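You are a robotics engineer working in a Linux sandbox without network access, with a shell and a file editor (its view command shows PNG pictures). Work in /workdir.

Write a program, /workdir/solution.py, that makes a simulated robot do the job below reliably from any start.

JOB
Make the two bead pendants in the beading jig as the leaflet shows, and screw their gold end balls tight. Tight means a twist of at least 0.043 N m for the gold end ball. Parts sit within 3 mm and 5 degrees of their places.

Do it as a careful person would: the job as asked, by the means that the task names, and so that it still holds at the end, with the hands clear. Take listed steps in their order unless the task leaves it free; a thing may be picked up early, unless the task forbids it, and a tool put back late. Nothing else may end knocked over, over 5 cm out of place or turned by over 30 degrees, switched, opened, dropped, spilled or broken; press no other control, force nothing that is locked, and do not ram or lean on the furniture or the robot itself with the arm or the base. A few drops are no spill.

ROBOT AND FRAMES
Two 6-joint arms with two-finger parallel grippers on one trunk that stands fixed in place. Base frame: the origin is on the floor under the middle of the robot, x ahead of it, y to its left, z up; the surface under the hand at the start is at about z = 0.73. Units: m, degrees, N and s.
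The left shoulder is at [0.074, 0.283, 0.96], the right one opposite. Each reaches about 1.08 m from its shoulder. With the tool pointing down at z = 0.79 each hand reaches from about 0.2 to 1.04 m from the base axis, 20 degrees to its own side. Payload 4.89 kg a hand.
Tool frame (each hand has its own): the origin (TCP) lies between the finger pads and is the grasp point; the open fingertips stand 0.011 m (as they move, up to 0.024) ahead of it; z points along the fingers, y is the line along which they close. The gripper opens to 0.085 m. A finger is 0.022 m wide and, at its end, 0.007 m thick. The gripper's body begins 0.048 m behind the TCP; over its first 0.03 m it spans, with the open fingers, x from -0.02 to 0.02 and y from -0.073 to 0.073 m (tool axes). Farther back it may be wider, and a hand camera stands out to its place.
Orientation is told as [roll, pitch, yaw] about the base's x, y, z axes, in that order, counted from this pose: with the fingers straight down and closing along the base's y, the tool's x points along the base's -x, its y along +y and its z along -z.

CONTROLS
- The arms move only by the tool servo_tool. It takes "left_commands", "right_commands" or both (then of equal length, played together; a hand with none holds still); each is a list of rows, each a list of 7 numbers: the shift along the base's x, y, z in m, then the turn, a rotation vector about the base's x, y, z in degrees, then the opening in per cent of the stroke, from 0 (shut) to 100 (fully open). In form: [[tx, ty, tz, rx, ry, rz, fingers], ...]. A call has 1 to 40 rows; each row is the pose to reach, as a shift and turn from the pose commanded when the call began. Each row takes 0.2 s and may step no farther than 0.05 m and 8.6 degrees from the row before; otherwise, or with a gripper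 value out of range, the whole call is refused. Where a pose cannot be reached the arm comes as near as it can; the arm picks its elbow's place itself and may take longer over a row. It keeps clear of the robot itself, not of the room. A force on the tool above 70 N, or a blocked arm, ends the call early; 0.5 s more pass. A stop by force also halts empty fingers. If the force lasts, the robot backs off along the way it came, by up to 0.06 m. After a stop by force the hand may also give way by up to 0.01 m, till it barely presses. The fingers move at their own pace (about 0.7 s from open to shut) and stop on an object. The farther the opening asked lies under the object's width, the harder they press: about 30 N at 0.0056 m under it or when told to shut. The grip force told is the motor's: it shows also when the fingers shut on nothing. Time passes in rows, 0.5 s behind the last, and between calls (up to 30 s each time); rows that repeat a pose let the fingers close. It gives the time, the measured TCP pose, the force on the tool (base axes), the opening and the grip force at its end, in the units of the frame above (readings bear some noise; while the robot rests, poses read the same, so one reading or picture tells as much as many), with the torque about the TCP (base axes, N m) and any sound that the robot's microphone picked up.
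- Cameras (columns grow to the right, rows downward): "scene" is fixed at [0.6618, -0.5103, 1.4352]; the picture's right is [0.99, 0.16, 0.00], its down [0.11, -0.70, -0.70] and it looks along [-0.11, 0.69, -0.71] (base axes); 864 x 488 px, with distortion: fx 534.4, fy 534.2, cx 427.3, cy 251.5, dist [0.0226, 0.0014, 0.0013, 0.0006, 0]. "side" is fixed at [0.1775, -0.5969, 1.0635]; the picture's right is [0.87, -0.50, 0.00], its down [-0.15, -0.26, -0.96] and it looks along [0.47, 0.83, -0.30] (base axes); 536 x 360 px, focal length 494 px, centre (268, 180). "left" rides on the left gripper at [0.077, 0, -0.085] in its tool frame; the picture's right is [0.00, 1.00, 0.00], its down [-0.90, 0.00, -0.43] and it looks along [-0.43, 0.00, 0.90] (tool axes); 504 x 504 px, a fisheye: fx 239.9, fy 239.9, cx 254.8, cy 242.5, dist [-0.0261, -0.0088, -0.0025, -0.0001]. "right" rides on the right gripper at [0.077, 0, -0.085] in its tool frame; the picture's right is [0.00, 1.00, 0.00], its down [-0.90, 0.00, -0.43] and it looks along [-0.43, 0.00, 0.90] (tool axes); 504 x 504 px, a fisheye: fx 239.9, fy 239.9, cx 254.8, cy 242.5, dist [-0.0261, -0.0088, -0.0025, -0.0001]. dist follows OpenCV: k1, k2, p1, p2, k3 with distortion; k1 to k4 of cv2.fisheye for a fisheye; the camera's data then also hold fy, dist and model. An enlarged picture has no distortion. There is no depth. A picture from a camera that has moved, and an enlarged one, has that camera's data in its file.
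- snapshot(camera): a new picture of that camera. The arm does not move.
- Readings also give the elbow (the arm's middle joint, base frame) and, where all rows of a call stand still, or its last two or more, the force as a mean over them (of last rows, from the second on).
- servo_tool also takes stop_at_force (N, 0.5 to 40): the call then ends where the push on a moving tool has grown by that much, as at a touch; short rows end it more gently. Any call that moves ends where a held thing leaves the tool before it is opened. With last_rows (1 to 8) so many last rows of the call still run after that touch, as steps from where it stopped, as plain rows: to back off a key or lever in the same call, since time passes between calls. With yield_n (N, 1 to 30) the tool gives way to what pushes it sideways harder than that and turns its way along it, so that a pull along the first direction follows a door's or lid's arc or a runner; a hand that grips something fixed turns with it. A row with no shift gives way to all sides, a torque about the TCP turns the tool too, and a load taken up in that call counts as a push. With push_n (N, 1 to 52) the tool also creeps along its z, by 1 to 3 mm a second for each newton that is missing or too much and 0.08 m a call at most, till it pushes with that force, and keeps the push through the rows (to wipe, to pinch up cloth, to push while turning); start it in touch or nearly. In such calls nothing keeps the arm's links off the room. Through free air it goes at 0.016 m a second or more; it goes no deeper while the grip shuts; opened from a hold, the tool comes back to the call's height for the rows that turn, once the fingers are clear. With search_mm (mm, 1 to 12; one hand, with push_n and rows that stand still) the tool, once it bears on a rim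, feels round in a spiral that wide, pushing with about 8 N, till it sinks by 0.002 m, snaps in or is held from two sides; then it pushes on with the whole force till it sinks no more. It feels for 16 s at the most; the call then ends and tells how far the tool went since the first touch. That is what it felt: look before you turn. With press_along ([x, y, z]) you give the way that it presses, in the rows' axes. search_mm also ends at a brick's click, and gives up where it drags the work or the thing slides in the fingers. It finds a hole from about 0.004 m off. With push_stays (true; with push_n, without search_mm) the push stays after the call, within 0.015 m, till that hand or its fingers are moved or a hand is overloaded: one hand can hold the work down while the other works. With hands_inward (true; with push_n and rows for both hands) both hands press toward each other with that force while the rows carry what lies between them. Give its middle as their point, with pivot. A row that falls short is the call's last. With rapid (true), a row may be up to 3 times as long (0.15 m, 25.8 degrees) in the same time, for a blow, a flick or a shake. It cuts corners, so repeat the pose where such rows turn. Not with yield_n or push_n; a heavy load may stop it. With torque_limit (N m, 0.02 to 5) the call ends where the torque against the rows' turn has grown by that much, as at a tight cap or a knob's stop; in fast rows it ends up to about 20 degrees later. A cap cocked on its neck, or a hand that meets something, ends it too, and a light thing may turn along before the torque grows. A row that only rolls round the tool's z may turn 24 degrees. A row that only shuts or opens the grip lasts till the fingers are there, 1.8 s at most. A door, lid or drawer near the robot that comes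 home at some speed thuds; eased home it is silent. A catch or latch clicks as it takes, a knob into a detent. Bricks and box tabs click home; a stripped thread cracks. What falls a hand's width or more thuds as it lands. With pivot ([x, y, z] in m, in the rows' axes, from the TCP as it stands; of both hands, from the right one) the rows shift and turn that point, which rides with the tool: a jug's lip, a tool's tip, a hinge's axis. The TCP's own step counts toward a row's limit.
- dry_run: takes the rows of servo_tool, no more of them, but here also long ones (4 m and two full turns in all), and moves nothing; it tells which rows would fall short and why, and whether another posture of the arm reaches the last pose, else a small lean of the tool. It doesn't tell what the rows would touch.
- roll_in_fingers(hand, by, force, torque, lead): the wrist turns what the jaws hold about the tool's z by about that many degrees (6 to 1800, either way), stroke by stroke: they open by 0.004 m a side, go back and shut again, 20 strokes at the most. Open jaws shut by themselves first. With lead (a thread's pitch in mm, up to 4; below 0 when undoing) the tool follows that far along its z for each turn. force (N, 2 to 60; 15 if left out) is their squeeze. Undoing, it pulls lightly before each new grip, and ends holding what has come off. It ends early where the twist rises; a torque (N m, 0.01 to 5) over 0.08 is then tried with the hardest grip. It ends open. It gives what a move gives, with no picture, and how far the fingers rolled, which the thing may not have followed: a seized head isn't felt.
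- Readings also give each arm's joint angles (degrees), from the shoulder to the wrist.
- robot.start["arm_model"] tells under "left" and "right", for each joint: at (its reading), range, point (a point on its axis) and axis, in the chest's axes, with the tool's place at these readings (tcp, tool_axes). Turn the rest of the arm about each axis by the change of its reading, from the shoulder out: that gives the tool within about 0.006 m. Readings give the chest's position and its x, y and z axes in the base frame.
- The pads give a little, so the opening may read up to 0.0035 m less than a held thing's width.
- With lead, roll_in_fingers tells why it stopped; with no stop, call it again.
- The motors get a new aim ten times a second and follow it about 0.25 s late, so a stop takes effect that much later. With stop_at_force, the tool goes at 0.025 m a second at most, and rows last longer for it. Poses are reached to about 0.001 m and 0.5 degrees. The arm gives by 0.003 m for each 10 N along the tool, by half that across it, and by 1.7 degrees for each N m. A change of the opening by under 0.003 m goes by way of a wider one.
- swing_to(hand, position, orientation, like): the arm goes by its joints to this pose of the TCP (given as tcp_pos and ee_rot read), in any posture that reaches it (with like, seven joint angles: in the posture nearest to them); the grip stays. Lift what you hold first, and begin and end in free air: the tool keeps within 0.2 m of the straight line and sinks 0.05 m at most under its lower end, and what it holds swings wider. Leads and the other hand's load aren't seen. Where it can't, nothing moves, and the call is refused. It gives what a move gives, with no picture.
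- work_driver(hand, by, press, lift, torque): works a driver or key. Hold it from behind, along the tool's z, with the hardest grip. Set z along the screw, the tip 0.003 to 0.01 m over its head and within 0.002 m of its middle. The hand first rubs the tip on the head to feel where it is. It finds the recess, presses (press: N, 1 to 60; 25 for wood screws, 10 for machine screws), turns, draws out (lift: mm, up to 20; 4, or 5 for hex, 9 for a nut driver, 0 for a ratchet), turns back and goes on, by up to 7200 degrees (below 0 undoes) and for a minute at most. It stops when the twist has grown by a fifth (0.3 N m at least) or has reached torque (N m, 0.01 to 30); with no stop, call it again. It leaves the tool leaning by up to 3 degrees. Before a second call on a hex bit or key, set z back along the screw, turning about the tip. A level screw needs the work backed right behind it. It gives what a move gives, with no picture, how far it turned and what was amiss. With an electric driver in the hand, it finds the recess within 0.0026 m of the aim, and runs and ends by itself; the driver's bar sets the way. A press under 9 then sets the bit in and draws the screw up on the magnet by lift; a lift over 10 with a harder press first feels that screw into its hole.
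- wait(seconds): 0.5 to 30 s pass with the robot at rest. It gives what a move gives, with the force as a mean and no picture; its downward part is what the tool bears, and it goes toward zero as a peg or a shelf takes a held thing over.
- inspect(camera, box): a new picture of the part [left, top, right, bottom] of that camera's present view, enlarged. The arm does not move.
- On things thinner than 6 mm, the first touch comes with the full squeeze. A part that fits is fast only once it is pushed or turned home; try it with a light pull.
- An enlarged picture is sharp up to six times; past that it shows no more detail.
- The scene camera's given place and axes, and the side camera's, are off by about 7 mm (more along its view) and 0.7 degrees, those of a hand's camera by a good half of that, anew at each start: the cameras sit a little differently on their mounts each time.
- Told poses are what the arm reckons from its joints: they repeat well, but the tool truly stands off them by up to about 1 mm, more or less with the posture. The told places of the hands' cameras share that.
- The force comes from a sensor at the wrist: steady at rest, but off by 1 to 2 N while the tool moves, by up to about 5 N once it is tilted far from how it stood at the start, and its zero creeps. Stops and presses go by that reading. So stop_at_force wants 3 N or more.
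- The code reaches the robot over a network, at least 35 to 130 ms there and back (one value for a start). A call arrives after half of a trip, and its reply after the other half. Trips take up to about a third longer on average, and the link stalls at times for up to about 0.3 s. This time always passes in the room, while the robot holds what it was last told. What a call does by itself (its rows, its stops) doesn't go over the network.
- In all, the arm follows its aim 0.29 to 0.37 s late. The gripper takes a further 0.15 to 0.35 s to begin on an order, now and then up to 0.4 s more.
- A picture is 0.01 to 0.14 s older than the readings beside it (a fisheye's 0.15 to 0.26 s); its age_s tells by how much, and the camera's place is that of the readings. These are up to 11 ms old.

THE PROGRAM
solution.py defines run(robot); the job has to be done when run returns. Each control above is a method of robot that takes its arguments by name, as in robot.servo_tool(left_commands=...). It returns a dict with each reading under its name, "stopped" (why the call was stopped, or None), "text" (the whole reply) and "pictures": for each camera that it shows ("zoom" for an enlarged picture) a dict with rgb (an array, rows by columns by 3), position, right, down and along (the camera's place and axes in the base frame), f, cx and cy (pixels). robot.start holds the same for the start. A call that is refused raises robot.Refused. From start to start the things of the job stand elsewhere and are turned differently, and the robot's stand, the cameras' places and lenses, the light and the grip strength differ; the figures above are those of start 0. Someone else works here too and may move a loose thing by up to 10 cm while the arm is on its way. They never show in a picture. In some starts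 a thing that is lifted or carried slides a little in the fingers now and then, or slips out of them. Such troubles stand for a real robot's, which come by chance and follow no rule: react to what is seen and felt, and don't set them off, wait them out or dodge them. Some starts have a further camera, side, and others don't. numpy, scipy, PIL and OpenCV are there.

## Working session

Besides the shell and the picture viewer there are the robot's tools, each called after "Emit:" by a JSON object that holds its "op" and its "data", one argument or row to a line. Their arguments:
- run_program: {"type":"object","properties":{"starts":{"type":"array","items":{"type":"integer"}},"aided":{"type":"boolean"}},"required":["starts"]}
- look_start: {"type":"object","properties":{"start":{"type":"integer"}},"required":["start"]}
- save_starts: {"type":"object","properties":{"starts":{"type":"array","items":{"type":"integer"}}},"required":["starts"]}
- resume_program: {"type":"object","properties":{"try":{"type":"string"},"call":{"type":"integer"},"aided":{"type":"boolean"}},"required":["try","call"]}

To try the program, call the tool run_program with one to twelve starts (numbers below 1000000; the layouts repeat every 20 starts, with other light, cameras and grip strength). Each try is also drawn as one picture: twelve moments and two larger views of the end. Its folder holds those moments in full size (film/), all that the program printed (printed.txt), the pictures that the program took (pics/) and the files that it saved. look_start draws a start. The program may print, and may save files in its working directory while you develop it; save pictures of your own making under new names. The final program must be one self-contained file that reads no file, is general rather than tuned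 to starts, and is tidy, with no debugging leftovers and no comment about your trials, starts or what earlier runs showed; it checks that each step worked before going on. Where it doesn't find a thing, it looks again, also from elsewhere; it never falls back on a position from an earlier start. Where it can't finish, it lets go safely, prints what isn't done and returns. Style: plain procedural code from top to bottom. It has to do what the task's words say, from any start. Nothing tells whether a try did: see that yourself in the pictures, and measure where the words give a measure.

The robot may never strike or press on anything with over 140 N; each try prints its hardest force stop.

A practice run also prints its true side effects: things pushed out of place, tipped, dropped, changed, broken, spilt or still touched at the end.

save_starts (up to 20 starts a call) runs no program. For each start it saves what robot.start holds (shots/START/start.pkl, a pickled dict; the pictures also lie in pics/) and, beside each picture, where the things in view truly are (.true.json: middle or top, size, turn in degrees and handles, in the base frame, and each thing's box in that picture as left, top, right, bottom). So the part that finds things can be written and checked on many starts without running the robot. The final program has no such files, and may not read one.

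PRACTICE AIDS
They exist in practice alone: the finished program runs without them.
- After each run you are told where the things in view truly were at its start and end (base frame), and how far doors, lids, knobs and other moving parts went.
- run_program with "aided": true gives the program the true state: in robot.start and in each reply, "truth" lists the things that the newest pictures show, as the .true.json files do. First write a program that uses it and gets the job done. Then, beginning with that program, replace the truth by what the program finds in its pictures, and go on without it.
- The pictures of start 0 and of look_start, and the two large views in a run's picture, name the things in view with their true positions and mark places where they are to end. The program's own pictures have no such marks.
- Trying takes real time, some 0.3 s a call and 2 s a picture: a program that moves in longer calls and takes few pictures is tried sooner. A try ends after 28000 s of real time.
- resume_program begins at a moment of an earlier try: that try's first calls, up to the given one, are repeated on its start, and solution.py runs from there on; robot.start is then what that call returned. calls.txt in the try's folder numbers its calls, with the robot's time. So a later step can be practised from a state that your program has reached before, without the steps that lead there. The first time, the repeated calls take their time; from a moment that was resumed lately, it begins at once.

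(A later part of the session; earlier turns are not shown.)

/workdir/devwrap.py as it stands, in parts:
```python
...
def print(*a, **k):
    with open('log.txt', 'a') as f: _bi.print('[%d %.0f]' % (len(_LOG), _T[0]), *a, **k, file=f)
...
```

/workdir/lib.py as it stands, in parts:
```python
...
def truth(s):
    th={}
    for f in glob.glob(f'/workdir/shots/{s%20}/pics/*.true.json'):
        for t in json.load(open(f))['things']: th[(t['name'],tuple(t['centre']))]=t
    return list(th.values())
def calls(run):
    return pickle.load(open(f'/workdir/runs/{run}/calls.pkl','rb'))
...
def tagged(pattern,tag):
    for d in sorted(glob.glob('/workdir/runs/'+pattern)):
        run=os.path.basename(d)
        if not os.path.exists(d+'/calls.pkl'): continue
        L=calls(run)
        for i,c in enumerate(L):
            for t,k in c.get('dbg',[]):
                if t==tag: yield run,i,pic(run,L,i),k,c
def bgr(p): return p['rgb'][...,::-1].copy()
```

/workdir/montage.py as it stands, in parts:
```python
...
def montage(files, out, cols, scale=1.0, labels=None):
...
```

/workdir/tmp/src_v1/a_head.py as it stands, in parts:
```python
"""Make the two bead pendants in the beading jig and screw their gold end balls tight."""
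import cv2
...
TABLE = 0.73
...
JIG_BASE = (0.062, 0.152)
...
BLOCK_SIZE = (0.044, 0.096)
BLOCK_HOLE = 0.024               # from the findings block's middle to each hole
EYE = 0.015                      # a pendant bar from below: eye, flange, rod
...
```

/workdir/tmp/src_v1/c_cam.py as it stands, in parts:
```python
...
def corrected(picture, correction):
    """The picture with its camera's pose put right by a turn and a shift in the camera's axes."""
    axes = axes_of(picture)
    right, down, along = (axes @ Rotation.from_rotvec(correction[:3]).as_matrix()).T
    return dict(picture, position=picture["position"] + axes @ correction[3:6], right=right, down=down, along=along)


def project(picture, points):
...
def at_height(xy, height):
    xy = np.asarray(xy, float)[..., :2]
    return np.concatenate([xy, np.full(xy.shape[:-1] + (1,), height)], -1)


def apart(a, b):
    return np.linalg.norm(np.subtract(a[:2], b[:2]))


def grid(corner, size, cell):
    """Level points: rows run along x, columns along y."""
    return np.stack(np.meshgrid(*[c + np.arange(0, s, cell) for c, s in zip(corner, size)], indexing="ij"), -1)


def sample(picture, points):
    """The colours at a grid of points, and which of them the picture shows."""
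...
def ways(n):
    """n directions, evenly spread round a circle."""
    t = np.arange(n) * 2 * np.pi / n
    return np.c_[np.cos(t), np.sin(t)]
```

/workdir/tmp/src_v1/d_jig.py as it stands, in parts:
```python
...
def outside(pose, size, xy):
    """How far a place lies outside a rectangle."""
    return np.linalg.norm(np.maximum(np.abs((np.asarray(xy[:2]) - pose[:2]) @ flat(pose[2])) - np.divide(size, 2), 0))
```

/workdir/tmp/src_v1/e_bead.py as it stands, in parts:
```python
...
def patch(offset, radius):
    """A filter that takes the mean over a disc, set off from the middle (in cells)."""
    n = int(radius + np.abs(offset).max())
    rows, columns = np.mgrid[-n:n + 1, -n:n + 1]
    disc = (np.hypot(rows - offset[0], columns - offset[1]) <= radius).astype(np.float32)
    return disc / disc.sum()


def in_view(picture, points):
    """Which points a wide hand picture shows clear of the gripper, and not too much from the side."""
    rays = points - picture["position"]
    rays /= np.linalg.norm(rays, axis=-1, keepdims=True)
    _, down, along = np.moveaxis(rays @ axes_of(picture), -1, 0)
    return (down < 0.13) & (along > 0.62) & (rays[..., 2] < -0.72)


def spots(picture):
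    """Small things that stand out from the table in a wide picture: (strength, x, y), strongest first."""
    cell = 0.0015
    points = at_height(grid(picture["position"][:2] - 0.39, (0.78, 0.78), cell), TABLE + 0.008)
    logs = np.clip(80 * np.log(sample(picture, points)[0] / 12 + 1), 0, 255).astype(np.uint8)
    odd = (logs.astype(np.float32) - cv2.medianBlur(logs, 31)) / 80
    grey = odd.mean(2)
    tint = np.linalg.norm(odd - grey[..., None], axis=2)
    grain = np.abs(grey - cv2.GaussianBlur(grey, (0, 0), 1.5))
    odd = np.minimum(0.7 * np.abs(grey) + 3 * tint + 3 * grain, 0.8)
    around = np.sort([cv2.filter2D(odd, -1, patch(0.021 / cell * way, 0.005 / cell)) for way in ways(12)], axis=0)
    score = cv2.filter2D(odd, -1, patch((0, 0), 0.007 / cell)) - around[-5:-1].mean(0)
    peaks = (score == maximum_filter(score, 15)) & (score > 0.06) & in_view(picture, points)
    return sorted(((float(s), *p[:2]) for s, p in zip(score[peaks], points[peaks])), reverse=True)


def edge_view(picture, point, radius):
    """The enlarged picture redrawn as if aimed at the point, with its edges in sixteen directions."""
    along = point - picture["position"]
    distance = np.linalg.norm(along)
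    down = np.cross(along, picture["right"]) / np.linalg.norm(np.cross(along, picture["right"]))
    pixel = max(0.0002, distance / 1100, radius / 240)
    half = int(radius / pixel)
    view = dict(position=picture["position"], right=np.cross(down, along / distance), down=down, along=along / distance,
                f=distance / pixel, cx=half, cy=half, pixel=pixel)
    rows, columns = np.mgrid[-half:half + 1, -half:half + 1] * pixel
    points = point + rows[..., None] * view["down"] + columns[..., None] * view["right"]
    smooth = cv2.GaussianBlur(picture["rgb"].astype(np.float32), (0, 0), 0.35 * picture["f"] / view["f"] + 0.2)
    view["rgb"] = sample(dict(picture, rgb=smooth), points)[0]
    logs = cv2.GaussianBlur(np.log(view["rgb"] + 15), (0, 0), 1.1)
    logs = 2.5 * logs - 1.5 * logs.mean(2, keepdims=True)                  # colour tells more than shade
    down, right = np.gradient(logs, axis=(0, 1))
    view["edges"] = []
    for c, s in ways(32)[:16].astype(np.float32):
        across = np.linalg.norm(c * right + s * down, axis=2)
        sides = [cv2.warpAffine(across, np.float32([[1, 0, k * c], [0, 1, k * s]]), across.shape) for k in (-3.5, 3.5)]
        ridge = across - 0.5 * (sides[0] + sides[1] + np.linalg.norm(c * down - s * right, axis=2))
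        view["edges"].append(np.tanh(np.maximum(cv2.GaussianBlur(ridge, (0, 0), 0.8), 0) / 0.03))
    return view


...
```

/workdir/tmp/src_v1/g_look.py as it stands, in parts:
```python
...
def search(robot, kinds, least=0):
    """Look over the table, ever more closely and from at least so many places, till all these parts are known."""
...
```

```bash
cd /workdir && for r in 018_start52 019_start52 018_start42; do awk '{printf "%s", substr($4,1,1)=="w"?"w":(substr($4,1,2)=="se"?".":(substr($4,1,1)=="i"?"i":"S"))}' runs/$r/calls.txt | sed 's/\.wwww/T/g'; echo; echo; done; ls runs/018_start52/pics | head -5;  ls runs/018_start52/pics | wc -l
```

```text
..S.i.i.i.i.i..S.i.i.i.i.i..Siiiiiiiiiiii.Siiiiiiiiii.Siiiiii.Sii.i.....i..i....i.i.....i..i....i.iSiiii..i.....Siiiiiiiiii.iSi..i.....i......i.iSii..i.....i......i.iSi..i.....i......i.iS..i.....i......i.iS..i.....i......i.iSi..i.....i......i.iSi..i.....i......i.iS..i.....i......i.Siiiiiiii.Siiiiiiii.Siiii.Sii.Siiiiiiiiiii.Siiiii.Siiiiiii..Siiiiiiiii.Siiiiiiiiiiiiiiiiiiiiiii..Siiiiiiiiiiiiiiiiiiiiiiii.iSii..i.....i......i.iS..i.....i.............................T.TTT..i.iS..i.....i.............................T.TTTTTTTT..i.

..S.i.i.i.i.i..S.i.i.i.i.i..Siiiiiiiiiiii.Siiiiiiiiii.Siiiii.Sii.i...i..i..i....i.i...i..i..i....i.iSi..i...i..i......i.iSi..i...i..i......i.iSi..i...i..i......i.iS..i...i..i......i.iS..i...i..i......i.iSii..i...i..i......i.iSi..i...i..i......i.iS..i...i..i......i.iS..i...i..i......i.iS..i...i..i.................................T.TT..i.iS..i...i..i.............................T.TTTT..i.

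..S.i.i.i.i.i..S.i.i.i.i.i..Siiiiiiiiiiii.Siiiiiiiii.Siii.Si.i.....i..i....i.i.....i..i....i.iS..i.....i......i.iS..i.....i......i.iS..i.....i......i.iS..i.....i......i.iS..i.....i......i.iS..i.....i......i.iSi..i.....i......i.iS..i.....i......i.iS..i.....i......i.iS..i.....i.....T.TTTTTTTTTTTTTTT.............................T.TTTTT..i.iS..i.....i.............................T.TTTTTTT..i.

000_left.json
000_left.png
000_right.json
000_right.png
000_scene.json
500
```

```bash
cd /workdir && cat lib.py montage.py | head -70; ls runs/018_start52/pics | grep png | tr '\n' ' '
```

```text
import glob,json,pickle,os
for _f in sorted(glob.glob('/workdir/src/[a-y]_*.py')): exec(compile(open(_f).read(),_f,'exec'))
np.set_printoptions(precision=4,suppress=True,linewidth=170)
from montage import montage
def truth(s):
    th={}
    for f in glob.glob(f'/workdir/shots/{s%20}/pics/*.true.json'):
        for t in json.load(open(f))['things']: th[(t['name'],tuple(t['centre']))]=t
    return list(th.values())
def calls(run):
    return pickle.load(open(f'/workdir/runs/{run}/calls.pkl','rb'))
def pic(run,L,i,fix=True):
    c=L[i]; name=list(c['cams'])[0]
    files=sorted([f for f in glob.glob(f'/workdir/runs/{run}/pics/*.png') if not os.path.basename(f).startswith('000_')],key=lambda f:int(os.path.basename(f).split('_')[0]))
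    k=sum(len(x['cams']) for x in L[:i])
    assert files[k].endswith(name+'.png'),(files[k],name)
    p=dict(c['cams'][name],rgb=cv2.imread(files[k])[...,::-1].copy())
    h=c['kw']['camera']
    if not (fix and h in HANDS): return p
    reading.update(c['reading'])
    if 'lens' in c: p['position']=in_room(h,c['lens'][h])
    return corrected(p,c['mount'][h])
def tagged(pattern,tag):
    for d in sorted(glob.glob('/workdir/runs/'+pattern)):
        run=os.path.basename(d)
        if not os.path.exists(d+'/calls.pkl'): continue
        L=calls(run)
        for i,c in enumerate(L):
            for t,k in c.get('dbg',[]):
                if t==tag: yield run,i,pic(run,L,i),k,c
def bgr(p): return p['rgb'][...,::-1].copy()
import sys, cv2, numpy as np
def montage(files, out, cols, scale=1.0, labels=None):
    ims=[cv2.imread(f) if isinstance(f,str) else f for f in files]
    ims=[cv2.resize(i,None,fx=scale,fy=scale,interpolation=cv2.INTER_AREA if scale<1 else cv2.INTER_CUBIC) for i in ims]
    h=max(i.shape[0] for i in ims); w=max(i.shape[1] for i in ims)
    rows=(len(ims)+cols-1)//cols
    M=np.zeros((rows*h,cols*w,3),np.uint8)
    for k,i in enumerate(ims):
        r,c=divmod(k,cols); M[r*h:r*h+i.shape[0],c*w:c*w+i.shape[1]]=i
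        if labels is not None: cv2.putText(M,str(labels[k]),(c*w+4,r*h+18),0,0.6,(0,255,255),2)
    cv2.imwrite(out,M)
if __name__=='__main__':
    montage(sys.argv[4:],sys.argv[1],int(sys.argv[2]),float(sys.argv[3]),labels=list(range(len(sys.argv)-4)))
000_left.png 000_right.png 000_scene.png 000_side.png 004_left.png 006_zoom.png 009_zoom.png 011_zoom.png 014_zoom.png 016_zoom.png 020_right.png 023_zoom.png 025_zoom.png 028_zoom.png 030_zoom.png 033_zoom.png 037_left.png 038_zoom.png 039_zoom.png 040_zoom.png 041_zoom.png 042_zoom.png 044_zoom.png 045_zoom.png 046_zoom.png 047_zoom.png 048_zoom.png 049_zoom.png 050_zoom.png 052_left.png 053_zoom.png 055_zoom.png 056_zoom.png 057_zoom.png 058_zoom.png 059_zoom.png 060_zoom.png 061_zoom.png 062_zoom.png 063_zoom.png 065_left.png 066_zoom.png 067_zoom.png 068_zoom.png 069_zoom.png 071_zoom.png 072_zoom.png 074_left.png 075_zoom.png 076_zoom.png 079_zoom.png 086_zoom.png 090_zoom.png 096_zoom.png 098_zoom.png 106_zoom.png 110_zoom.png 116_zoom.png 118_zoom.png 119_left.png 120_zoom.png 121_zoom.png 122_zoom.png 123_zoom.png 127_zoom.png 134_left.png 135_zoom.png 136_zoom.png 137_zoom.png 138_zoom.png 139_zoom.png 140_zoom.png 141_zoom.png 142_zoom.png 143_zoom.png 144_zoom.png 146_zoom.png 147_left.png 148_zoom.png 152_zoom.png 159_zoom.png 167_zoom.png 169_zoom.png 170_left.png 171_zoom.png 172_zoom.png 176_zoom.png 183_zoom.png 191_zoom.png 193_zoom.png 194_left.png 195_zoom.png 198_zoom.png 205_zoom.png 213_zoom.png 215_zoom.png 216_left.png 220_zoom.png 226_zoom.png 234_zoom.png 236_zoom.png 237_left.png 241_zoom.png 247_zoom.png 255_zoom.png 257_zoom.png 258_left.png 259_zoom.png 262_zoom.png 269_zoom.png 277_zoom.png 279_zoom.png 280_left.png 281_zoom.png 284_zoom.png 291_zoom.png 298_zoom.png 300_zoom.png 301_left.png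 305_zoom.png 311_zoom.png 319_zoom.png 321_left.png 322_zoom.png 323_zoom.png 324_zoom.png 325_zoom.png 326_zoom.png 327_zoom.png 328_zoom.png 329_zoom.png 331_left.png 332_zoom.png 333_zoom.png 334_zoom.png 335_zoom.png 336_zoom.png 337_zoom.png 338_zoom.png 339_zoom.png 341_left.png 342_zoom.png 343_zoom.png 344_zoom.png 345_zoom.png 347_left.png 348_zoom.png 349_zoom.png 351_left.png 352_zoom.png 353_zoom.png 354_zoom.png 355_zoom.png 356_zoom.png 358_zoom.png 359_zoom.png 360_zoom.png 361_zoom.png 362_zoom.png 363_zoom.png 365_left.png 366_zoom.png 367_zoom.png 368_zoom.png 369_zoom.png 370_zoom.png 372_left.png 373_zoom.png 374_zoom.png 375_zoom.png 376_zoom.png 377_zoom.png 378_zoom.png 379_zoom.png 382_right.png 383_zoom.png 384_zoom.png 385_zoom.png 386_zoom.png 387_zoom.png 388_zoom.png 389_zoom.png 390_zoom.png 391_zoom.png 393_right.png 394_zoom.png 395_zoom.png 396_zoom.png 397_zoom.png 399_zoom.png 400_zoom.png 401_zoom.png 402_zoom.png 403_zoom.png 404_zoom.png 405_zoom.png 406_zoom.png 407_zoom.png 408_zoom.png 409_zoom.png 410_zoom.png 411_zoom.png 412_zoom.png 413_zoom.png 414_zoom.png 415_zoom.png 416_zoom.png 417_zoom.png 420_left.png 421_zoom.png 422_zoom.png 423_zoom.png 424_zoom.png 425_zoom.png 426_zoom.png 427_zoom.png 428_zoom.png 429_zoom.png 430_zoom.png 431_zoom.png 432_zoom.png 433_zoom.png 434_zoom.png 435_zoom.png 436_zoom.png 437_zoom.png 438_zoom.png 439_zoom.png 440_zoom.png 441_zoom.png 442_zoom.png 443_zoom.png 444_zoom.png 446_zoom.png 447_left.png 448_zoom.png 449_zoom.png 453_zoom.png 459_zoom.png 466_zoom.png 468_zoom.png 469_left.png 473_zoom.png 479_zoom.png 536_zoom.png 539_zoom.png 540_left.png 543_zoom.png 549_zoom.png 631_zoom.png 
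```

```bash
cd /workdir/runs/018_start52/pics && python3 - <<'E'
import sys; sys.path.insert(0,'/workdir')
from montage import montage
import cv2
n=['118_zoom','119_left','127_zoom','134_left','146_zoom','321_left','420_left','446_zoom']
montage([cv2.resize(cv2.imread(x+'.png'),(440,440)) for x in n],'/workdir/tmp/m1.png',4,1.0,n)
E
python3 -c "
import json
for n in ['118_zoom','127_zoom','134_left','146_zoom','420_left','446_zoom']:
    j=json.load(open(n+'.json')); print(n,j['position'],j['along'])"
```

```text
118_zoom [0.6635, 0.0958, 0.9641] [0.4321, -0.0012, -0.9019]
127_zoom [0.664, 0.0959, 0.8795] [0.4322, -0.0012, -0.9018]
134_left [0.6628, 0.0952, 1.0427] [0.4352, 0.0016, -0.9003]
146_zoom [0.4705, 0.0533, 0.9646] [0.4292, -0.0002, -0.9032]
420_left [0.6224, 0.0962, 1.0437] [0.4292, 0.0008, -0.9032]
446_zoom [0.6679, 0.1918, 0.9644] [0.434, 0.0012, -0.9009]
```

View /workdir/tmp/m1.png

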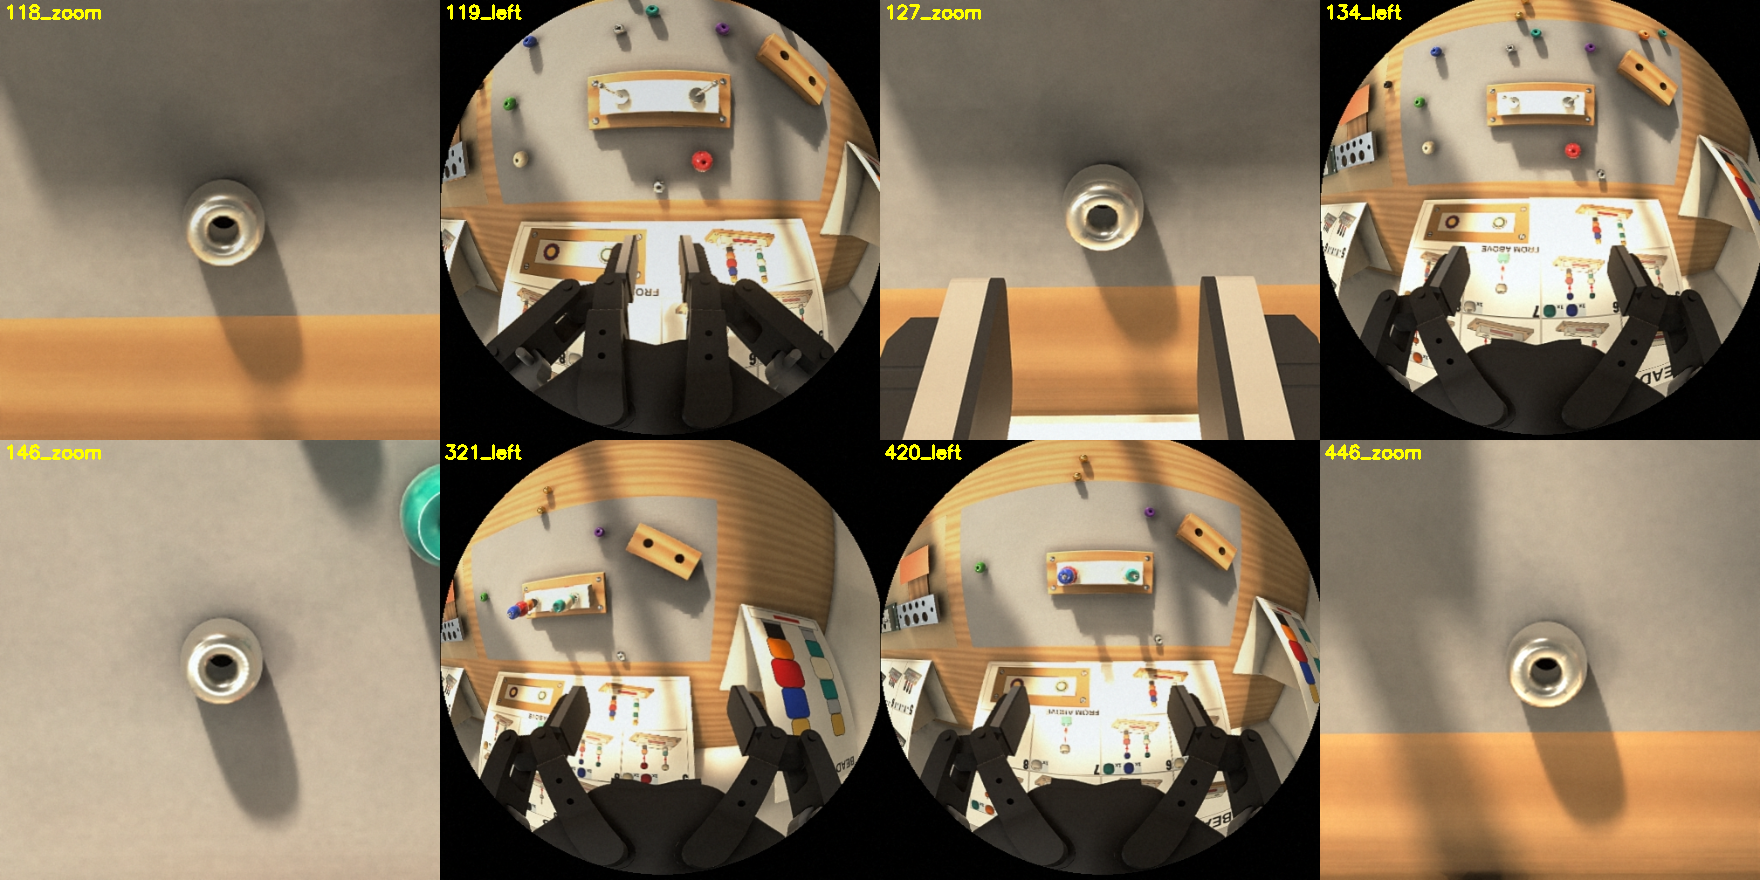

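```bash
cd /workdir && cat > tmp/sp1.py <<'E'
import sys; sys.path.insert(0,'/workdir')
from lib import *
L=calls('019_start52')
mt=L[-1]['mount']
ims=[]
for n in ['119_left','134_left','321_left','331_left','341_left','347_left','351_left','365_left','372_left','420_left']:
    j=json.load(open(f'runs/018_start52/pics/{n}.json'))
    p={k:(np.array(v) if isinstance(v,list) and k!='dist' else v) for k,v in j.items()}
    p['rgb']=cv2.imread(f'runs/018_start52/pics/{n}.png')[...,::-1].copy()
    p=corrected(p,mt['left'])
    S=spots(p)
    r=[(i,round(s[0],2)) for i,s in enumerate(S) if apart(s[1:],(0.743,0.191))<0.012]
    print(n,p['position'],len(S),r,in_view(p,np.array([0.743,0.191,0.738])),[round(s[0],2) for s in S[:30:3]])
    im=cv2.resize(bgr(p),None,fx=1.6,fy=1.6,interpolation=cv2.INTER_CUBIC)
    for s in S[:40]:
        uv=(project(p,at_height(s[1:],0.738))+0.5)*1.6
        cv2.circle(im,tuple(np.int32(uv)),11,(0,0,255),1); cv2.putText(im,'%d'%(s[0]*100),tuple(np.int32(uv)+8),0,0.45,(255,0,255),1)
    ims.append(im[:560])
montage([ims[i] for i in (1,2,3,9)],'tmp/m1.png',2)
E
python3 tmp/sp1.py
```

```text
119_left [0.6622 0.0966 0.9644] 32 [] True [0.6, 0.4, 0.33, 0.3, 0.25, 0.16, 0.13, 0.11, 0.09, 0.08]
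134_left [0.6615 0.096  1.043 ] 63 [(19, 0.27)] True [0.7, 0.54, 0.49, 0.41, 0.37, 0.33, 0.28, 0.24, 0.23, 0.2]
321_left [0.5903 0.2571 1.0434] 55 [(14, 0.23)] True [0.69, 0.49, 0.37, 0.29, 0.27, 0.22, 0.21, 0.2, 0.18, 0.16]
331_left [ 0.5903 -0.0425  1.0431] 55 [(23, 0.21)] True [0.69, 0.46, 0.39, 0.35, 0.3, 0.27, 0.23, 0.21, 0.2, 0.19]
341_left [ 0.4504 -0.0427  1.0434] 44 [] False [0.69, 0.44, 0.37, 0.29, 0.24, 0.2, 0.16, 0.12, 0.11, 0.1]
347_left [0.4514 0.2573 1.0436] 30 [] False [0.7, 0.37, 0.25, 0.23, 0.19, 0.15, 0.13, 0.1, 0.08, 0.07]
351_left [0.5216 0.3674 1.0443] 44 [] False [0.69, 0.46, 0.32, 0.25, 0.24, 0.24, 0.19, 0.18, 0.16, 0.16]
365_left [0.361  0.2978 1.044 ] 18 [] False [0.7, 0.36, 0.15, 0.14, 0.09, 0.08]
372_left [0.3611 0.047  1.0438] 27 [] False [0.69, 0.37, 0.19, 0.14, 0.1, 0.09, 0.08, 0.07, 0.06]
420_left [0.6211 0.097  1.044 ] 56 [(19, 0.22)] True [0.69, 0.48, 0.43, 0.37, 0.3, 0.26, 0.24, 0.21, 0.18, 0.15]
```

View /workdir/tmp/m1.png

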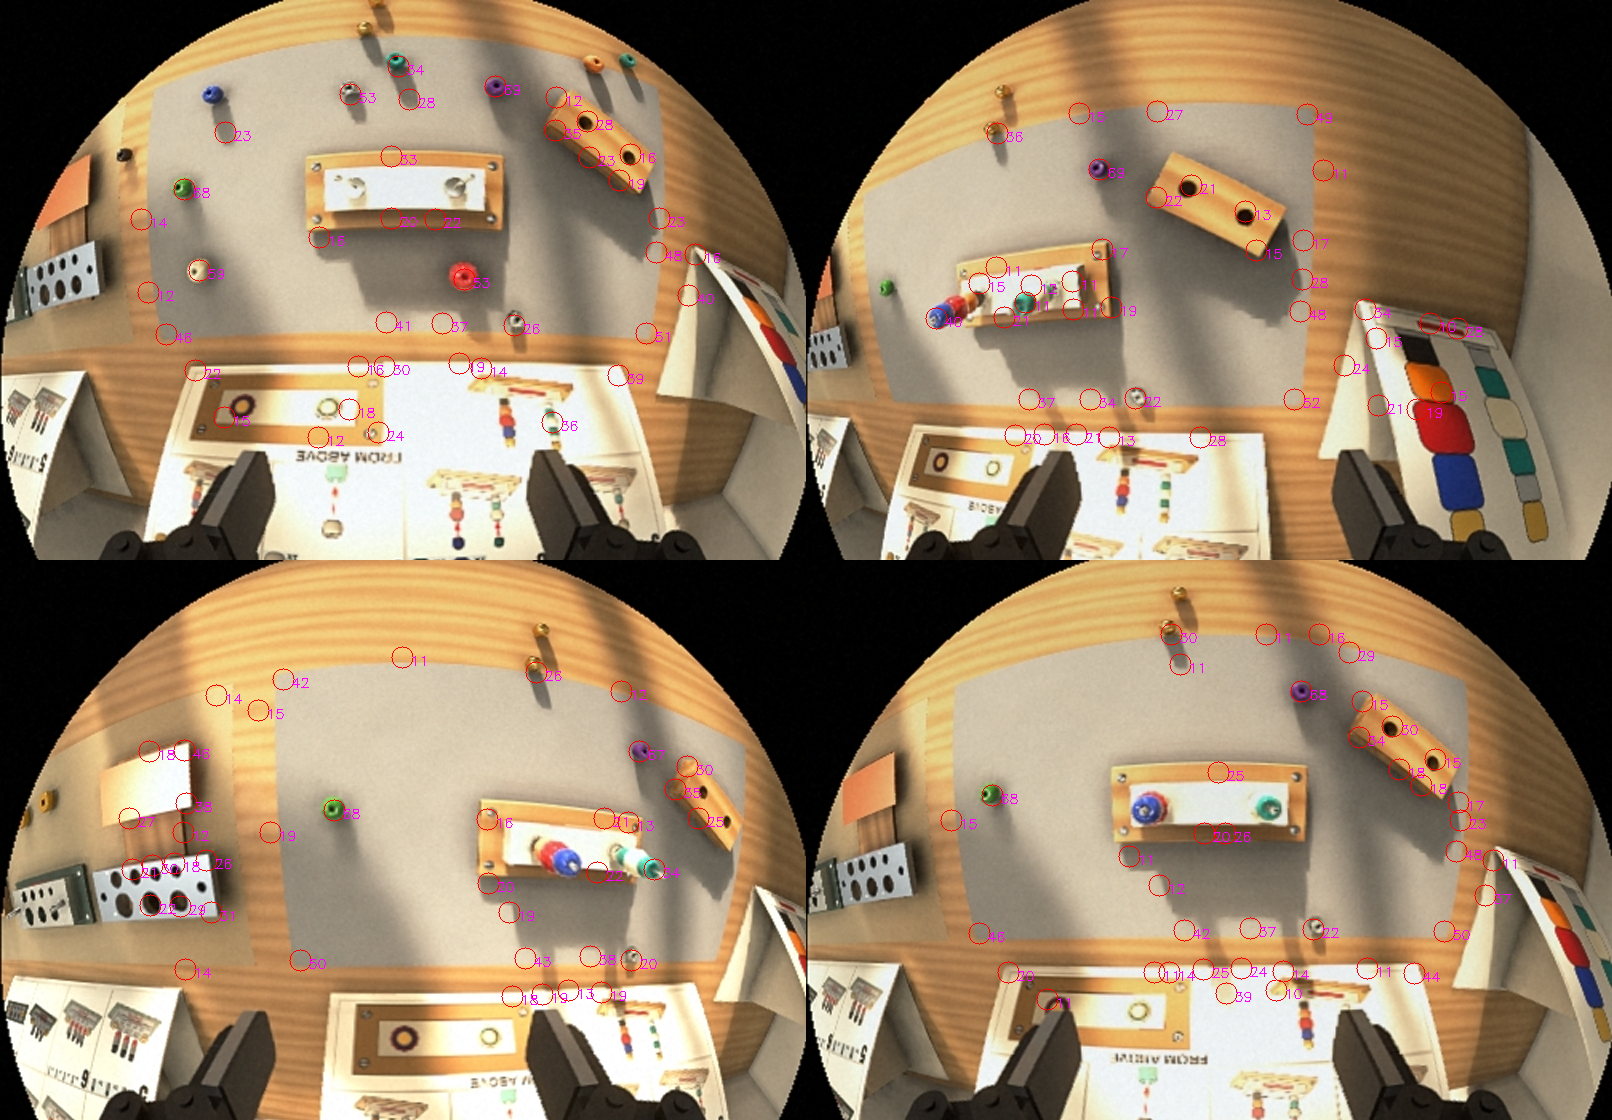

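```bash
cd /workdir && ls runs | tr '\n' ' ' && cat > tmp/sp2.py <<'E'
import sys; sys.path.insert(0,'/workdir')
from lib import *
D=[]
for pat in ['013*','014*','015*','016*','017*','019*']:
    for run,i,p,k,c in tagged(pat,'survey'):
        T=c['reply'].get('truth')
        if not T or p['position'][2]<1.0: continue
        D.append(dict(run=run,i=i,p=p,T=T))
print(len(D)); print([len(d['T']) for d in D[:20]]); print(D[0]['T'][:2])
pickle.dump(D,open('tmp/surveys.pkl','wb'))
E
python3 tmp/sp2.py
```

```text
002_start11 003_start11 004_start11 005_start11 006_start11 007_start11 008_start11 009_start11 010_start13 010_start14 010_start19 010_start3 010_start5 010_start7 011_start7 012_start20 012_start21 012_start22 012_start23 012_start24 012_start25 013_start20 013_start21 013_start23 013_start24 014_start20 014_start21 014_start22 014_start23 014_start24 014_start25 015_start22 016_start26 016_start27 016_start28 016_start29 016_start30 016_start31 016_start32 016_start33 016_start34 016_start35 016_start36 016_start37 017_start38 017_start39 017_start40 017_start41 018_start42 018_start43 018_start44 018_start45 018_start46 018_start47 018_start48 018_start49 018_start50 018_start51 018_start52 018_start53 019_start46 019_start52 167
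[16, 16, 16, 16, 16, 16, 16, 16, 16, 16, 16, 16, 16, 16, 16, 16, 16, 16, 16, 16]
[{'name': 'pendant bar', 'centre': [0.568, 0.293, 0.783], 'size': [0.016, 0.016, 0.09], 'yaw': -68.0, 'tilt': 0, 'foot_top_z': [0.738, 0.828]}, {'name': 'silver spacer bead', 'centre': [0.476, -0.187, 0.735], 'size': [0.014, 0.014, 0.01], 'yaw': -58.0, 'tilt': 0, 'foot_top_z': [0.73, 0.74]}]
```

```bash
cd /workdir && cat > tmp/sp3.py <<'E'
import sys; sys.path.insert(0,'/workdir')
from lib import *
D=pickle.load(open('tmp/surveys.pkl','rb'))
cell=0.0015
def prep(p):
    points = at_height(grid(p["position"][:2] - 0.39, (0.78, 0.78), cell), TABLE + 0.008)
    return points, sample(p, points)[0]
def old(col):
    logs = np.clip(80 * np.log(col / 12 + 1), 0, 255).astype(np.uint8)
    odd = (logs.astype(np.float32) - cv2.medianBlur(logs, 31)) / 80
    grey = odd.mean(2)
    tint = np.linalg.norm(odd - grey[..., None], axis=2)
    grain = np.abs(grey - cv2.GaussianBlur(grey, (0, 0), 1.5))
    odd = np.minimum(0.7 * np.abs(grey) + 3 * tint + 3 * grain, 0.8)
    around = np.sort([cv2.filter2D(odd, -1, patch(0.021 / cell * way, 0.005 / cell)) for way in ways(12)], axis=0)
    return cv2.filter2D(odd, -1, patch((0, 0), 0.007 / cell)) - around[-5:-1].mean(0)
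def ring(col,cw=2.5,sat=0.15,lo=6,bg=0.7,r=0.007,w=0.004,bq=(4,9)):
    logs=cv2.GaussianBlur(np.log(col+15),(0,0),0.7)
    logs=cw*logs-(cw-1)*logs.mean(2,keepdims=True)
    gx,gy=np.gradient(logs,axis=(0,1))
    inner=[];outer=[]
    for way in ways(16):
        e=np.tanh(np.linalg.norm(way[0]*gx+way[1]*gy,axis=2)/sat).astype(np.float32)
        inner.append(cv2.filter2D(e,-1,patch(r/cell*way,w/cell)))
        outer.append(cv2.filter2D(e,-1,patch(0.02/cell*way,w/cell)))
    return np.sort(inner,axis=0)[:lo].mean(0)-bg*np.sort(outer,axis=0)[bq[0]:bq[1]].mean(0)
def evaluate(f,name,show=False):
    R=[]
    for d in D:
        p=d['p']; 
        if 'pts' not in d: d['pts'],d['col']=prep(p); d['iv']=in_view(p,d['pts']); d['pts']=d['pts'].astype(np.float32)
        pts=d['pts']; s=f(d['col'])
        pk=(s==maximum_filter(s,15))&(s>0.02)&d['iv']
        S=s[pk]; P=pts[pk][:,:2]
        s0=int(d['run'].split('start')[1]); T0=truth(s0)
        J=[t for t in T0 if 'beading jig' in t['name']] 
        pu=[t for t in T0 if t['name'].startswith(('purple','green'))]
        beads=[t for t in d['T'] if t['name'].endswith(('bead','ball'))]
        jx=np.array([t['centre'][:2] for t in pu if t['name'][0]=='p'][0])+[0.095,-0.072]
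        B=[t for t in T0 if t['name']=='findings block']
        false=np.array([all(apart(xy,t['centre'])>0.016 for t in beads+pu) and outside(np.r_[jx,0],JIG_BASE,xy)>0.004 and abs(xy[1]-jx[1])<0.33 and not any(outside(np.r_[b['centre'][:2],b['yaw']+90],BLOCK_SIZE,xy)<0.004 for b in B) for xy in P])
        for t in beads:
            c=np.array(t['centre'])
            if c[2]>0.745 or t['name'].startswith(('purple','green')): continue
            if not all(in_view(p,c+[*(0.008*w),0]) for w in ways(4)): continue
            m=np.linalg.norm(P-c[:2],axis=1)<0.010
            v=S[m].max() if m.any() else 0
            R.append((t['name'].split()[0],v,(S[false]>v).sum(),d['run'],d['i'],c))
    r=np.array([x[2] for x in R]); v=np.array([x[1] for x in R])
    print(name,len(R),'rank>=1,3,6,10,20:',[(r>=k).sum() for k in (1,3,6,10,20)],'v pct',np.percentile(v,[0,1,5,50]).round(2), {k:int(sum(1 for x in R if x[0]==k and x[2]>=6)) for k in ('silver','cream','gold','orange','black','red','teal','blue')},flush=True)
    return R
if __name__=='__main__':
    evaluate(old,'old')
    evaluate(ring,'ring')
    evaluate(lambda c:ring(c,sat=0.08),'ring sat .08')
    evaluate(lambda c:ring(c,sat=0.25),'ring sat .25')
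    evaluate(lambda c:ring(c,bg=1.0),'ring bg1')
    evaluate(lambda c:ring(c,lo=10),'ring lo10')
E
time python3 tmp/sp3.py
```

```text
Traceback (most recent call last):
  File "/workdir/tmp/sp3.py", line 53, in <module>
    evaluate(old,'old')
    ~~~~~~~~^^^^^^^^^^^
  File "/workdir/tmp/sp3.py", line 39, in evaluate
    jx=np.array([t['centre'][:2] for t in pu if t['name'][0]=='p'][0])+[0.095,-0.072]
                ~~~~~~~~~~~~~~~~~~~~~~~~~~~~~~~~~~~~~~~~~~~~~~~~~~^^^
IndexError: list index out of range

real	0m3.157s
user	0m3.184s
sys	0m0.185s
```

```bash
cd /workdir && python3 - <<'E'
s=open('tmp/sp3.py').read()
s=s.replace("""jx=np.array([t['centre'][:2] for t in pu if t['name'][0]=='p'][0])+[0.095,-0.072]""","""cs=[t for t in T0+d['T'] if t['name']=='copper sheet'][0]['centre']; jx=np.array(cs[:2])+[0.07,0.379]
        pu=[dict(centre=jx+[-0.095,0.072]),dict(centre=jx+[-0.025,-0.195])]""").replace("np.r_[jx,0]","np.r_[jx,-4]")
open('tmp/sp3.py','w').write(s)
E
time python3 tmp/sp3.py
```

```text
Traceback (most recent call last):
  File "/workdir/tmp/sp3.py", line 54, in <module>
    evaluate(old,'old')
    ~~~~~~~~^^^^^^^^^^^
  File "/workdir/tmp/sp3.py", line 39, in evaluate
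    cs=[t for t in T0+d['T'] if t['name']=='copper sheet'][0]['centre']; jx=np.array(cs[:2])+[0.07,0.379]
       ~~~~~~~~~~~~~~~~~~~~~~~~~~~~~~~~~~~~~~~~~~~~~~~~~~~^^^
IndexError: list index out of range

real	0m0.779s
user	0m0.862s
sys	0m0.119s
```

```bash
cd /workdir && python3 - <<'E'
s=open('tmp/sp3.py').read()
s=s.replace("""cs=[t for t in T0+d['T'] if t['name']=='copper sheet'][0]['centre']; jx=np.array(cs[:2])+[0.07,0.379]""","""jx=JX(d['run'])""")
s=s.replace("def prep(p):","""import functools,re
@functools.cache
def JX(run):
    return np.array(re.search(r'calibrate left \\S+ \\[(.*?)\\]',open(f'runs/{run}/log.txt').read()).group(1).split()[:2],float)
truth=functools.cache(truth)
def prep(p):""")
open('tmp/sp3.py','w').write(s)
E
time python3 tmp/sp3.py
```

```text
old 927 rank>=1,3,6,10,20: [np.int64(224), np.int64(77), np.int64(37), np.int64(20), np.int64(17)] v pct [0.   0.   0.32 0.6 ] {'silver': 17, 'cream': 0, 'gold': 20, 'orange': 0, 'black': 0, 'red': 0, 'teal': 0, 'blue': 0}
ring 927 rank>=1,3,6,10,20: [np.int64(110), np.int64(25), np.int64(8), np.int64(7), np.int64(7)] v pct [0.   0.37 0.46 0.72] {'silver': 5, 'cream': 2, 'gold': 0, 'orange': 0, 'black': 0, 'red': 1, 'teal': 0, 'blue': 0}
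ring sat .08 927 rank>=1,3,6,10,20: [np.int64(114), np.int64(33), np.int64(24), np.int64(20), np.int64(20)] v pct [0.   0.   0.57 0.73] {'silver': 17, 'cream': 2, 'gold': 0, 'orange': 0, 'black': 0, 'red': 2, 'teal': 2, 'blue': 1}
ring sat .25 927 rank>=1,3,6,10,20: [np.int64(146), np.int64(29), np.int64(9), np.int64(7), np.int64(7)] v pct [0.   0.25 0.33 0.6 ] {'silver': 6, 'cream': 2, 'gold': 0, 'orange': 0, 'black': 0, 'red': 1, 'teal': 0, 'blue': 0}
ring bg1 927 rank>=1,3,6,10,20: [np.int64(113), np.int64(22), np.int64(9), np.int64(9), np.int64(8)] v pct [0.   0.32 0.43 0.67] {'silver': 8, 'cream': 1, 'gold': 0, 'orange': 0, 'black': 0, 'red': 0, 'teal': 0, 'blue': 0}
ring lo10 927 rank>=1,3,6,10,20: [np.int64(126), np.int64(44), np.int64(13), np.int64(9), np.int64(9)] v pct [0.   0.3  0.49 0.74] {'silver': 9, 'cream': 2, 'gold': 1, 'orange': 0, 'black': 0, 'red': 1, 'teal': 0, 'blue': 0}
real	6m50.673s
user	6m42.699s
sys	0m7.934s
```

```bash
cd /workdir && cat > tmp/sp4.py <<'E'
import sys; sys.path.insert(0,'/workdir'); sys.path.insert(0,'/workdir/tmp')
from sp3 import *
R=evaluate(lambda c:ring(c,sat=0.17,bg=0.8),'ring')
R.sort(key=lambda x:x[1])
ims=[];lab=[]
for x in R[:24]:
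    d=[d for d in D if d['run']==x[3] and d['i']==x[4]][0]
    ij=np.int32((x[5][:2]-d['pts'][0,0,:2])/cell+0.5)
    s=ring(d['col'],sat=0.17,bg=0.8)
    a=np.uint8(d['col'][ij[0]-25:ij[0]+26,ij[1]-25:ij[1]+26,::-1]); b=np.uint8(np.clip(s[ij[0]-25:ij[0]+26,ij[1]-25:ij[1]+26]*255,0,255))
    ims.append(cv2.resize(np.hstack([a,cv2.cvtColor(b,cv2.COLOR_GRAY2BGR)]),None,fx=4,fy=4,interpolation=cv2.INTER_CUBIC)); lab.append('%s %.2f r%d %s %d'%(x[0],x[1],x[2],x[3],x[4]))
montage(ims,'tmp/m1.png',4,1.0,lab)
E
time python3 tmp/sp4.py
```

```text
ring 927 rank>=1,3,6,10,20: [np.int64(116), np.int64(25), np.int64(9), np.int64(7), np.int64(7)] v pct [0.   0.33 0.42 0.69] {'silver': 6, 'cream': 2, 'gold': 0, 'orange': 0, 'black': 0, 'red': 1, 'teal': 0, 'blue': 0}
real	1m39.883s
user	1m37.005s
sys	0m2.321s
```

View /workdir/tmp/m1.png

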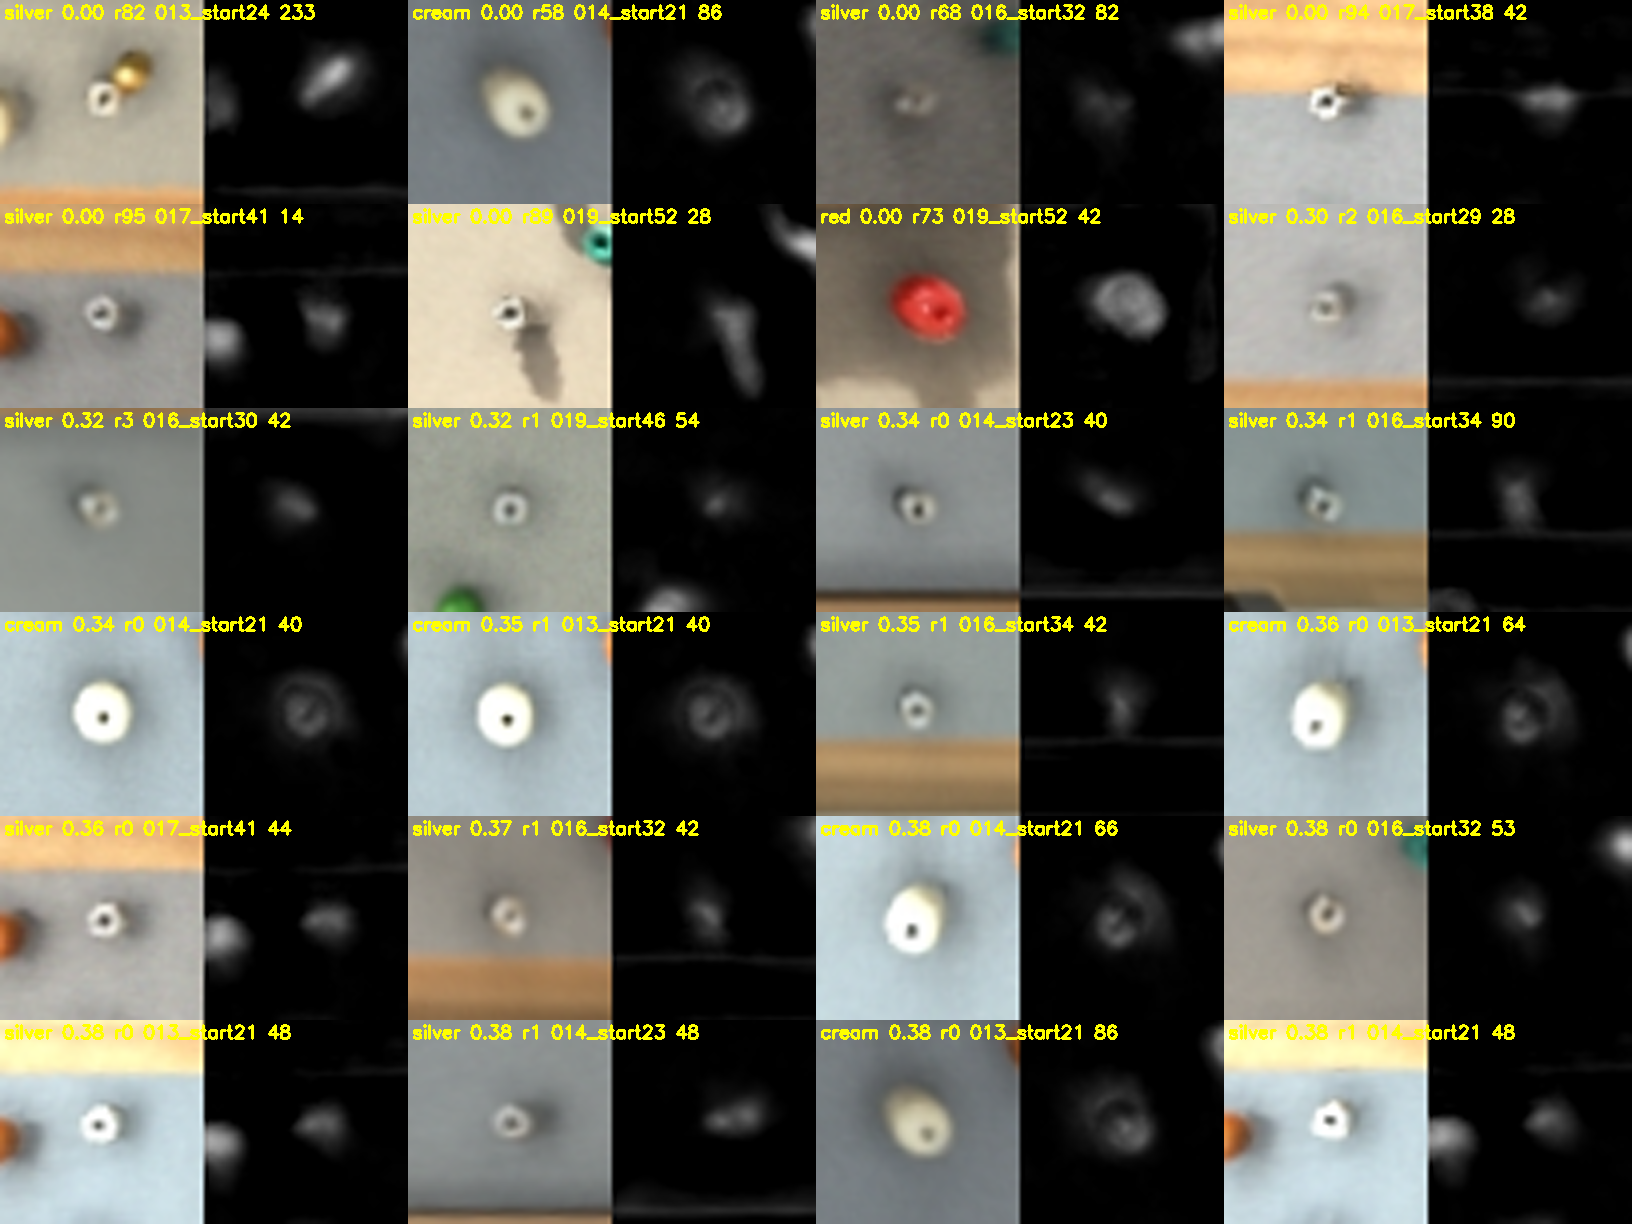

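```bash
cd /workdir && python3 - <<'E'
def sub(f,a,b):
    s=open(f).read(); assert s.count(a)==1,(f,a,s.count(a)); open(f,'w').write(s.replace(a,b))
s=open('src/e_bead.py').read()
a=s.index('def spots(picture):'); b=s.index('def edge_view(')
new='''def contrasts(colours, blur):
    """The slopes of a picture along its columns and its rows, with colour counting more than shade."""
    logs = cv2.GaussianBlur(np.log(colours + 15), (0, 0), blur)
    return np.gradient(2.5 * logs - 1.5 * logs.mean(2, keepdims=True), axis=(0, 1))


def spots(picture):
    """Small things with edges all round them in a wide picture: (strength, x, y), strongest first."""
    cell = 0.0015
    points = at_height(grid(picture["position"][:2] - 0.39, (0.78, 0.78), cell), TABLE + 0.008)
    along_x, along_y = contrasts(sample(picture, points)[0], 0.7)
    rim, around = [], []
    for way in ways(16).astype(np.float32):
        edges = np.tanh(np.linalg.norm(way[0] * along_x + way[1] * along_y, axis=2) / 0.17)
        rim.append(cv2.filter2D(edges, -1, patch(0.007 / cell * way, 0.004 / cell)))
        around.append(cv2.filter2D(edges, -1, patch(0.020 / cell * way, 0.004 / cell)))
    score = np.sort(rim, axis=0)[:6].mean(0) - 0.8 * np.sort(around, axis=0)[4:9].mean(0)
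    score = cv2.GaussianBlur(score, (0, 0), 1.5)
    peaks = (score == maximum_filter(score, 13)) & (score > 0.06) & in_view(picture, points)
    return sorted(((float(s), *p[:2]) for s, p in zip(score[peaks], points[peaks])), reverse=True)


'''
open('src/e_bead.py','w').write(s[:a]+new+s[b:])
sub('src/e_bead.py','''    logs = cv2.GaussianBlur(np.log(view["rgb"] + 15), (0, 0), 1.1)
    logs = 2.5 * logs - 1.5 * logs.mean(2, keepdims=True)                  # colour tells more than shade
    down, right = np.gradient(logs, axis=(0, 1))
''','''    down, right = contrasts(view["rgb"], 1.1)
''')
E
cat > tmp/sp5.py <<'E'
import sys; sys.path.insert(0,'/workdir')
from lib import *
import re,functools
truth=functools.cache(truth)
R=[];NF=[]
for pat in ['013*','014*','015*','016*','017*','019*']:
  for run,i,p,k,c in tagged(pat,'survey'):
    T=c['reply'].get('truth')
    if not T: continue
    low=p['position'][2]<1.0
    if low and i%3: continue
    jx=np.array(re.search(r'calibrate left \S+ \[(.*?)\]',open(f'runs/{run}/log.txt').read()).group(1).split()[:2],float)
    pu=[dict(centre=jx+[-0.095,0.072]),dict(centre=jx+[-0.025,-0.195])]
    S=np.array(spots(p)); P=S[:,1:]; S=S[:,0]
    beads=[t for t in T if t['name'].endswith(('bead','ball'))]
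    B=[t for t in truth(int(run.split('start')[1])) if t['name']=='findings block']
    false=np.array([all(apart(xy,t['centre'])>0.016 for t in beads+pu) and outside(np.r_[jx,-4],JIG_BASE,xy)>0.004 and abs(xy[1]-jx[1])<0.33 and not any(outside(np.r_[b['centre'][:2],b['yaw']+90],BLOCK_SIZE,xy)<0.004 for b in B) for xy in P])
    NF.append((low,[(S[false]>t).sum() for t in (0.1,0.15,0.2,0.25,0.3)]))
    for t in beads:
        cc=np.array(t['centre'])
        if cc[2]>0.745 or not all(in_view(p,cc+[*(0.008*w),0]) for w in ways(4)): continue
        d=np.linalg.norm(P-cc[:2],axis=1); m=d<0.014
        v=S[m].max() if m.any() else 0
        R.append((low,t['name'].split()[0],v,(S[false]>v).sum(),d.min(),run,i))
for low in (False,True):
    Q=[x for x in R if x[0]==low]; r=np.array([x[3] for x in Q]); v=np.array([x[2] for x in Q])
    print(low,len(Q),[int((r>=k).sum()) for k in (1,3,6,10,20)],np.percentile(v,[0,0.5,1,5,50]).round(2),'off',np.percentile([x[4] for x in Q],[50,99,100]),'false',np.mean([n for l,n in NF if l==low],0))
    for x in sorted(Q,key=lambda x:x[2])[:6]: print('   ',x)
E
time python3 tmp/sp5.py
```

```text
False 1105 [97, 22, 4, 1, 1] [0.   0.27 0.28 0.34 0.58] off [0.0017 0.0083 0.0141] false [8.7066 5.2275 3.4431 2.3772 1.515 ]
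    (np.False_, 'silver', 0, np.int64(60), np.float64(0.014107895176058146), '013_start24', 233)
    (np.False_, 'silver', np.float64(0.17709940671920776), np.int64(3), np.float64(0.008686148213700647), '016_start32', 82)
    (np.False_, 'silver', np.float64(0.23176898062229156), np.int64(2), np.float64(0.007434608502818389), '016_start29', 28)
    (np.False_, 'silver', np.float64(0.2386242002248764), np.int64(2), np.float64(0.0029667447626285114), '019_start46', 54)
    (np.False_, 'silver', np.float64(0.26341259479522705), np.int64(3), np.float64(0.002504374276916693), '016_start34', 42)
    (np.False_, 'silver', np.float64(0.2677483558654785), np.int64(3), np.float64(0.003744922518036819), '016_start30', 42)
True 254 [10, 1, 0, 0, 0] [0.28 0.31 0.32 0.37 0.61] off [0.0016 0.0082 0.0086] false [4.0571 2.8    2.1857 1.6714 0.8429]
    (np.True_, 'cream', np.float64(0.2823975086212158), np.int64(1), np.float64(0.008521352267757893), '017_start41', 225)
    (np.True_, 'silver', np.float64(0.3084384799003601), np.int64(1), np.float64(0.001928726971392623), '019_start46', 237)
    (np.True_, 'cream', np.float64(0.312223881483078), np.int64(0), np.float64(0.003471630473008167), '017_start41', 129)
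    (np.True_, 'silver', np.float64(0.3181215822696686), np.int64(1), np.float64(0.0026160891255102635), '017_start41', 63)
    (np.True_, 'silver', np.float64(0.3206842839717865), np.int64(2), np.float64(0.0016497280227641606), '019_start46', 258)
    (np.True_, 'cream', np.float64(0.32865336537361145), np.int64(1), np.float64(0.0028393424564295095), '017_start41', 168)
real	1m57.931s
user	1m52.523s
sys	0m4.861s
```

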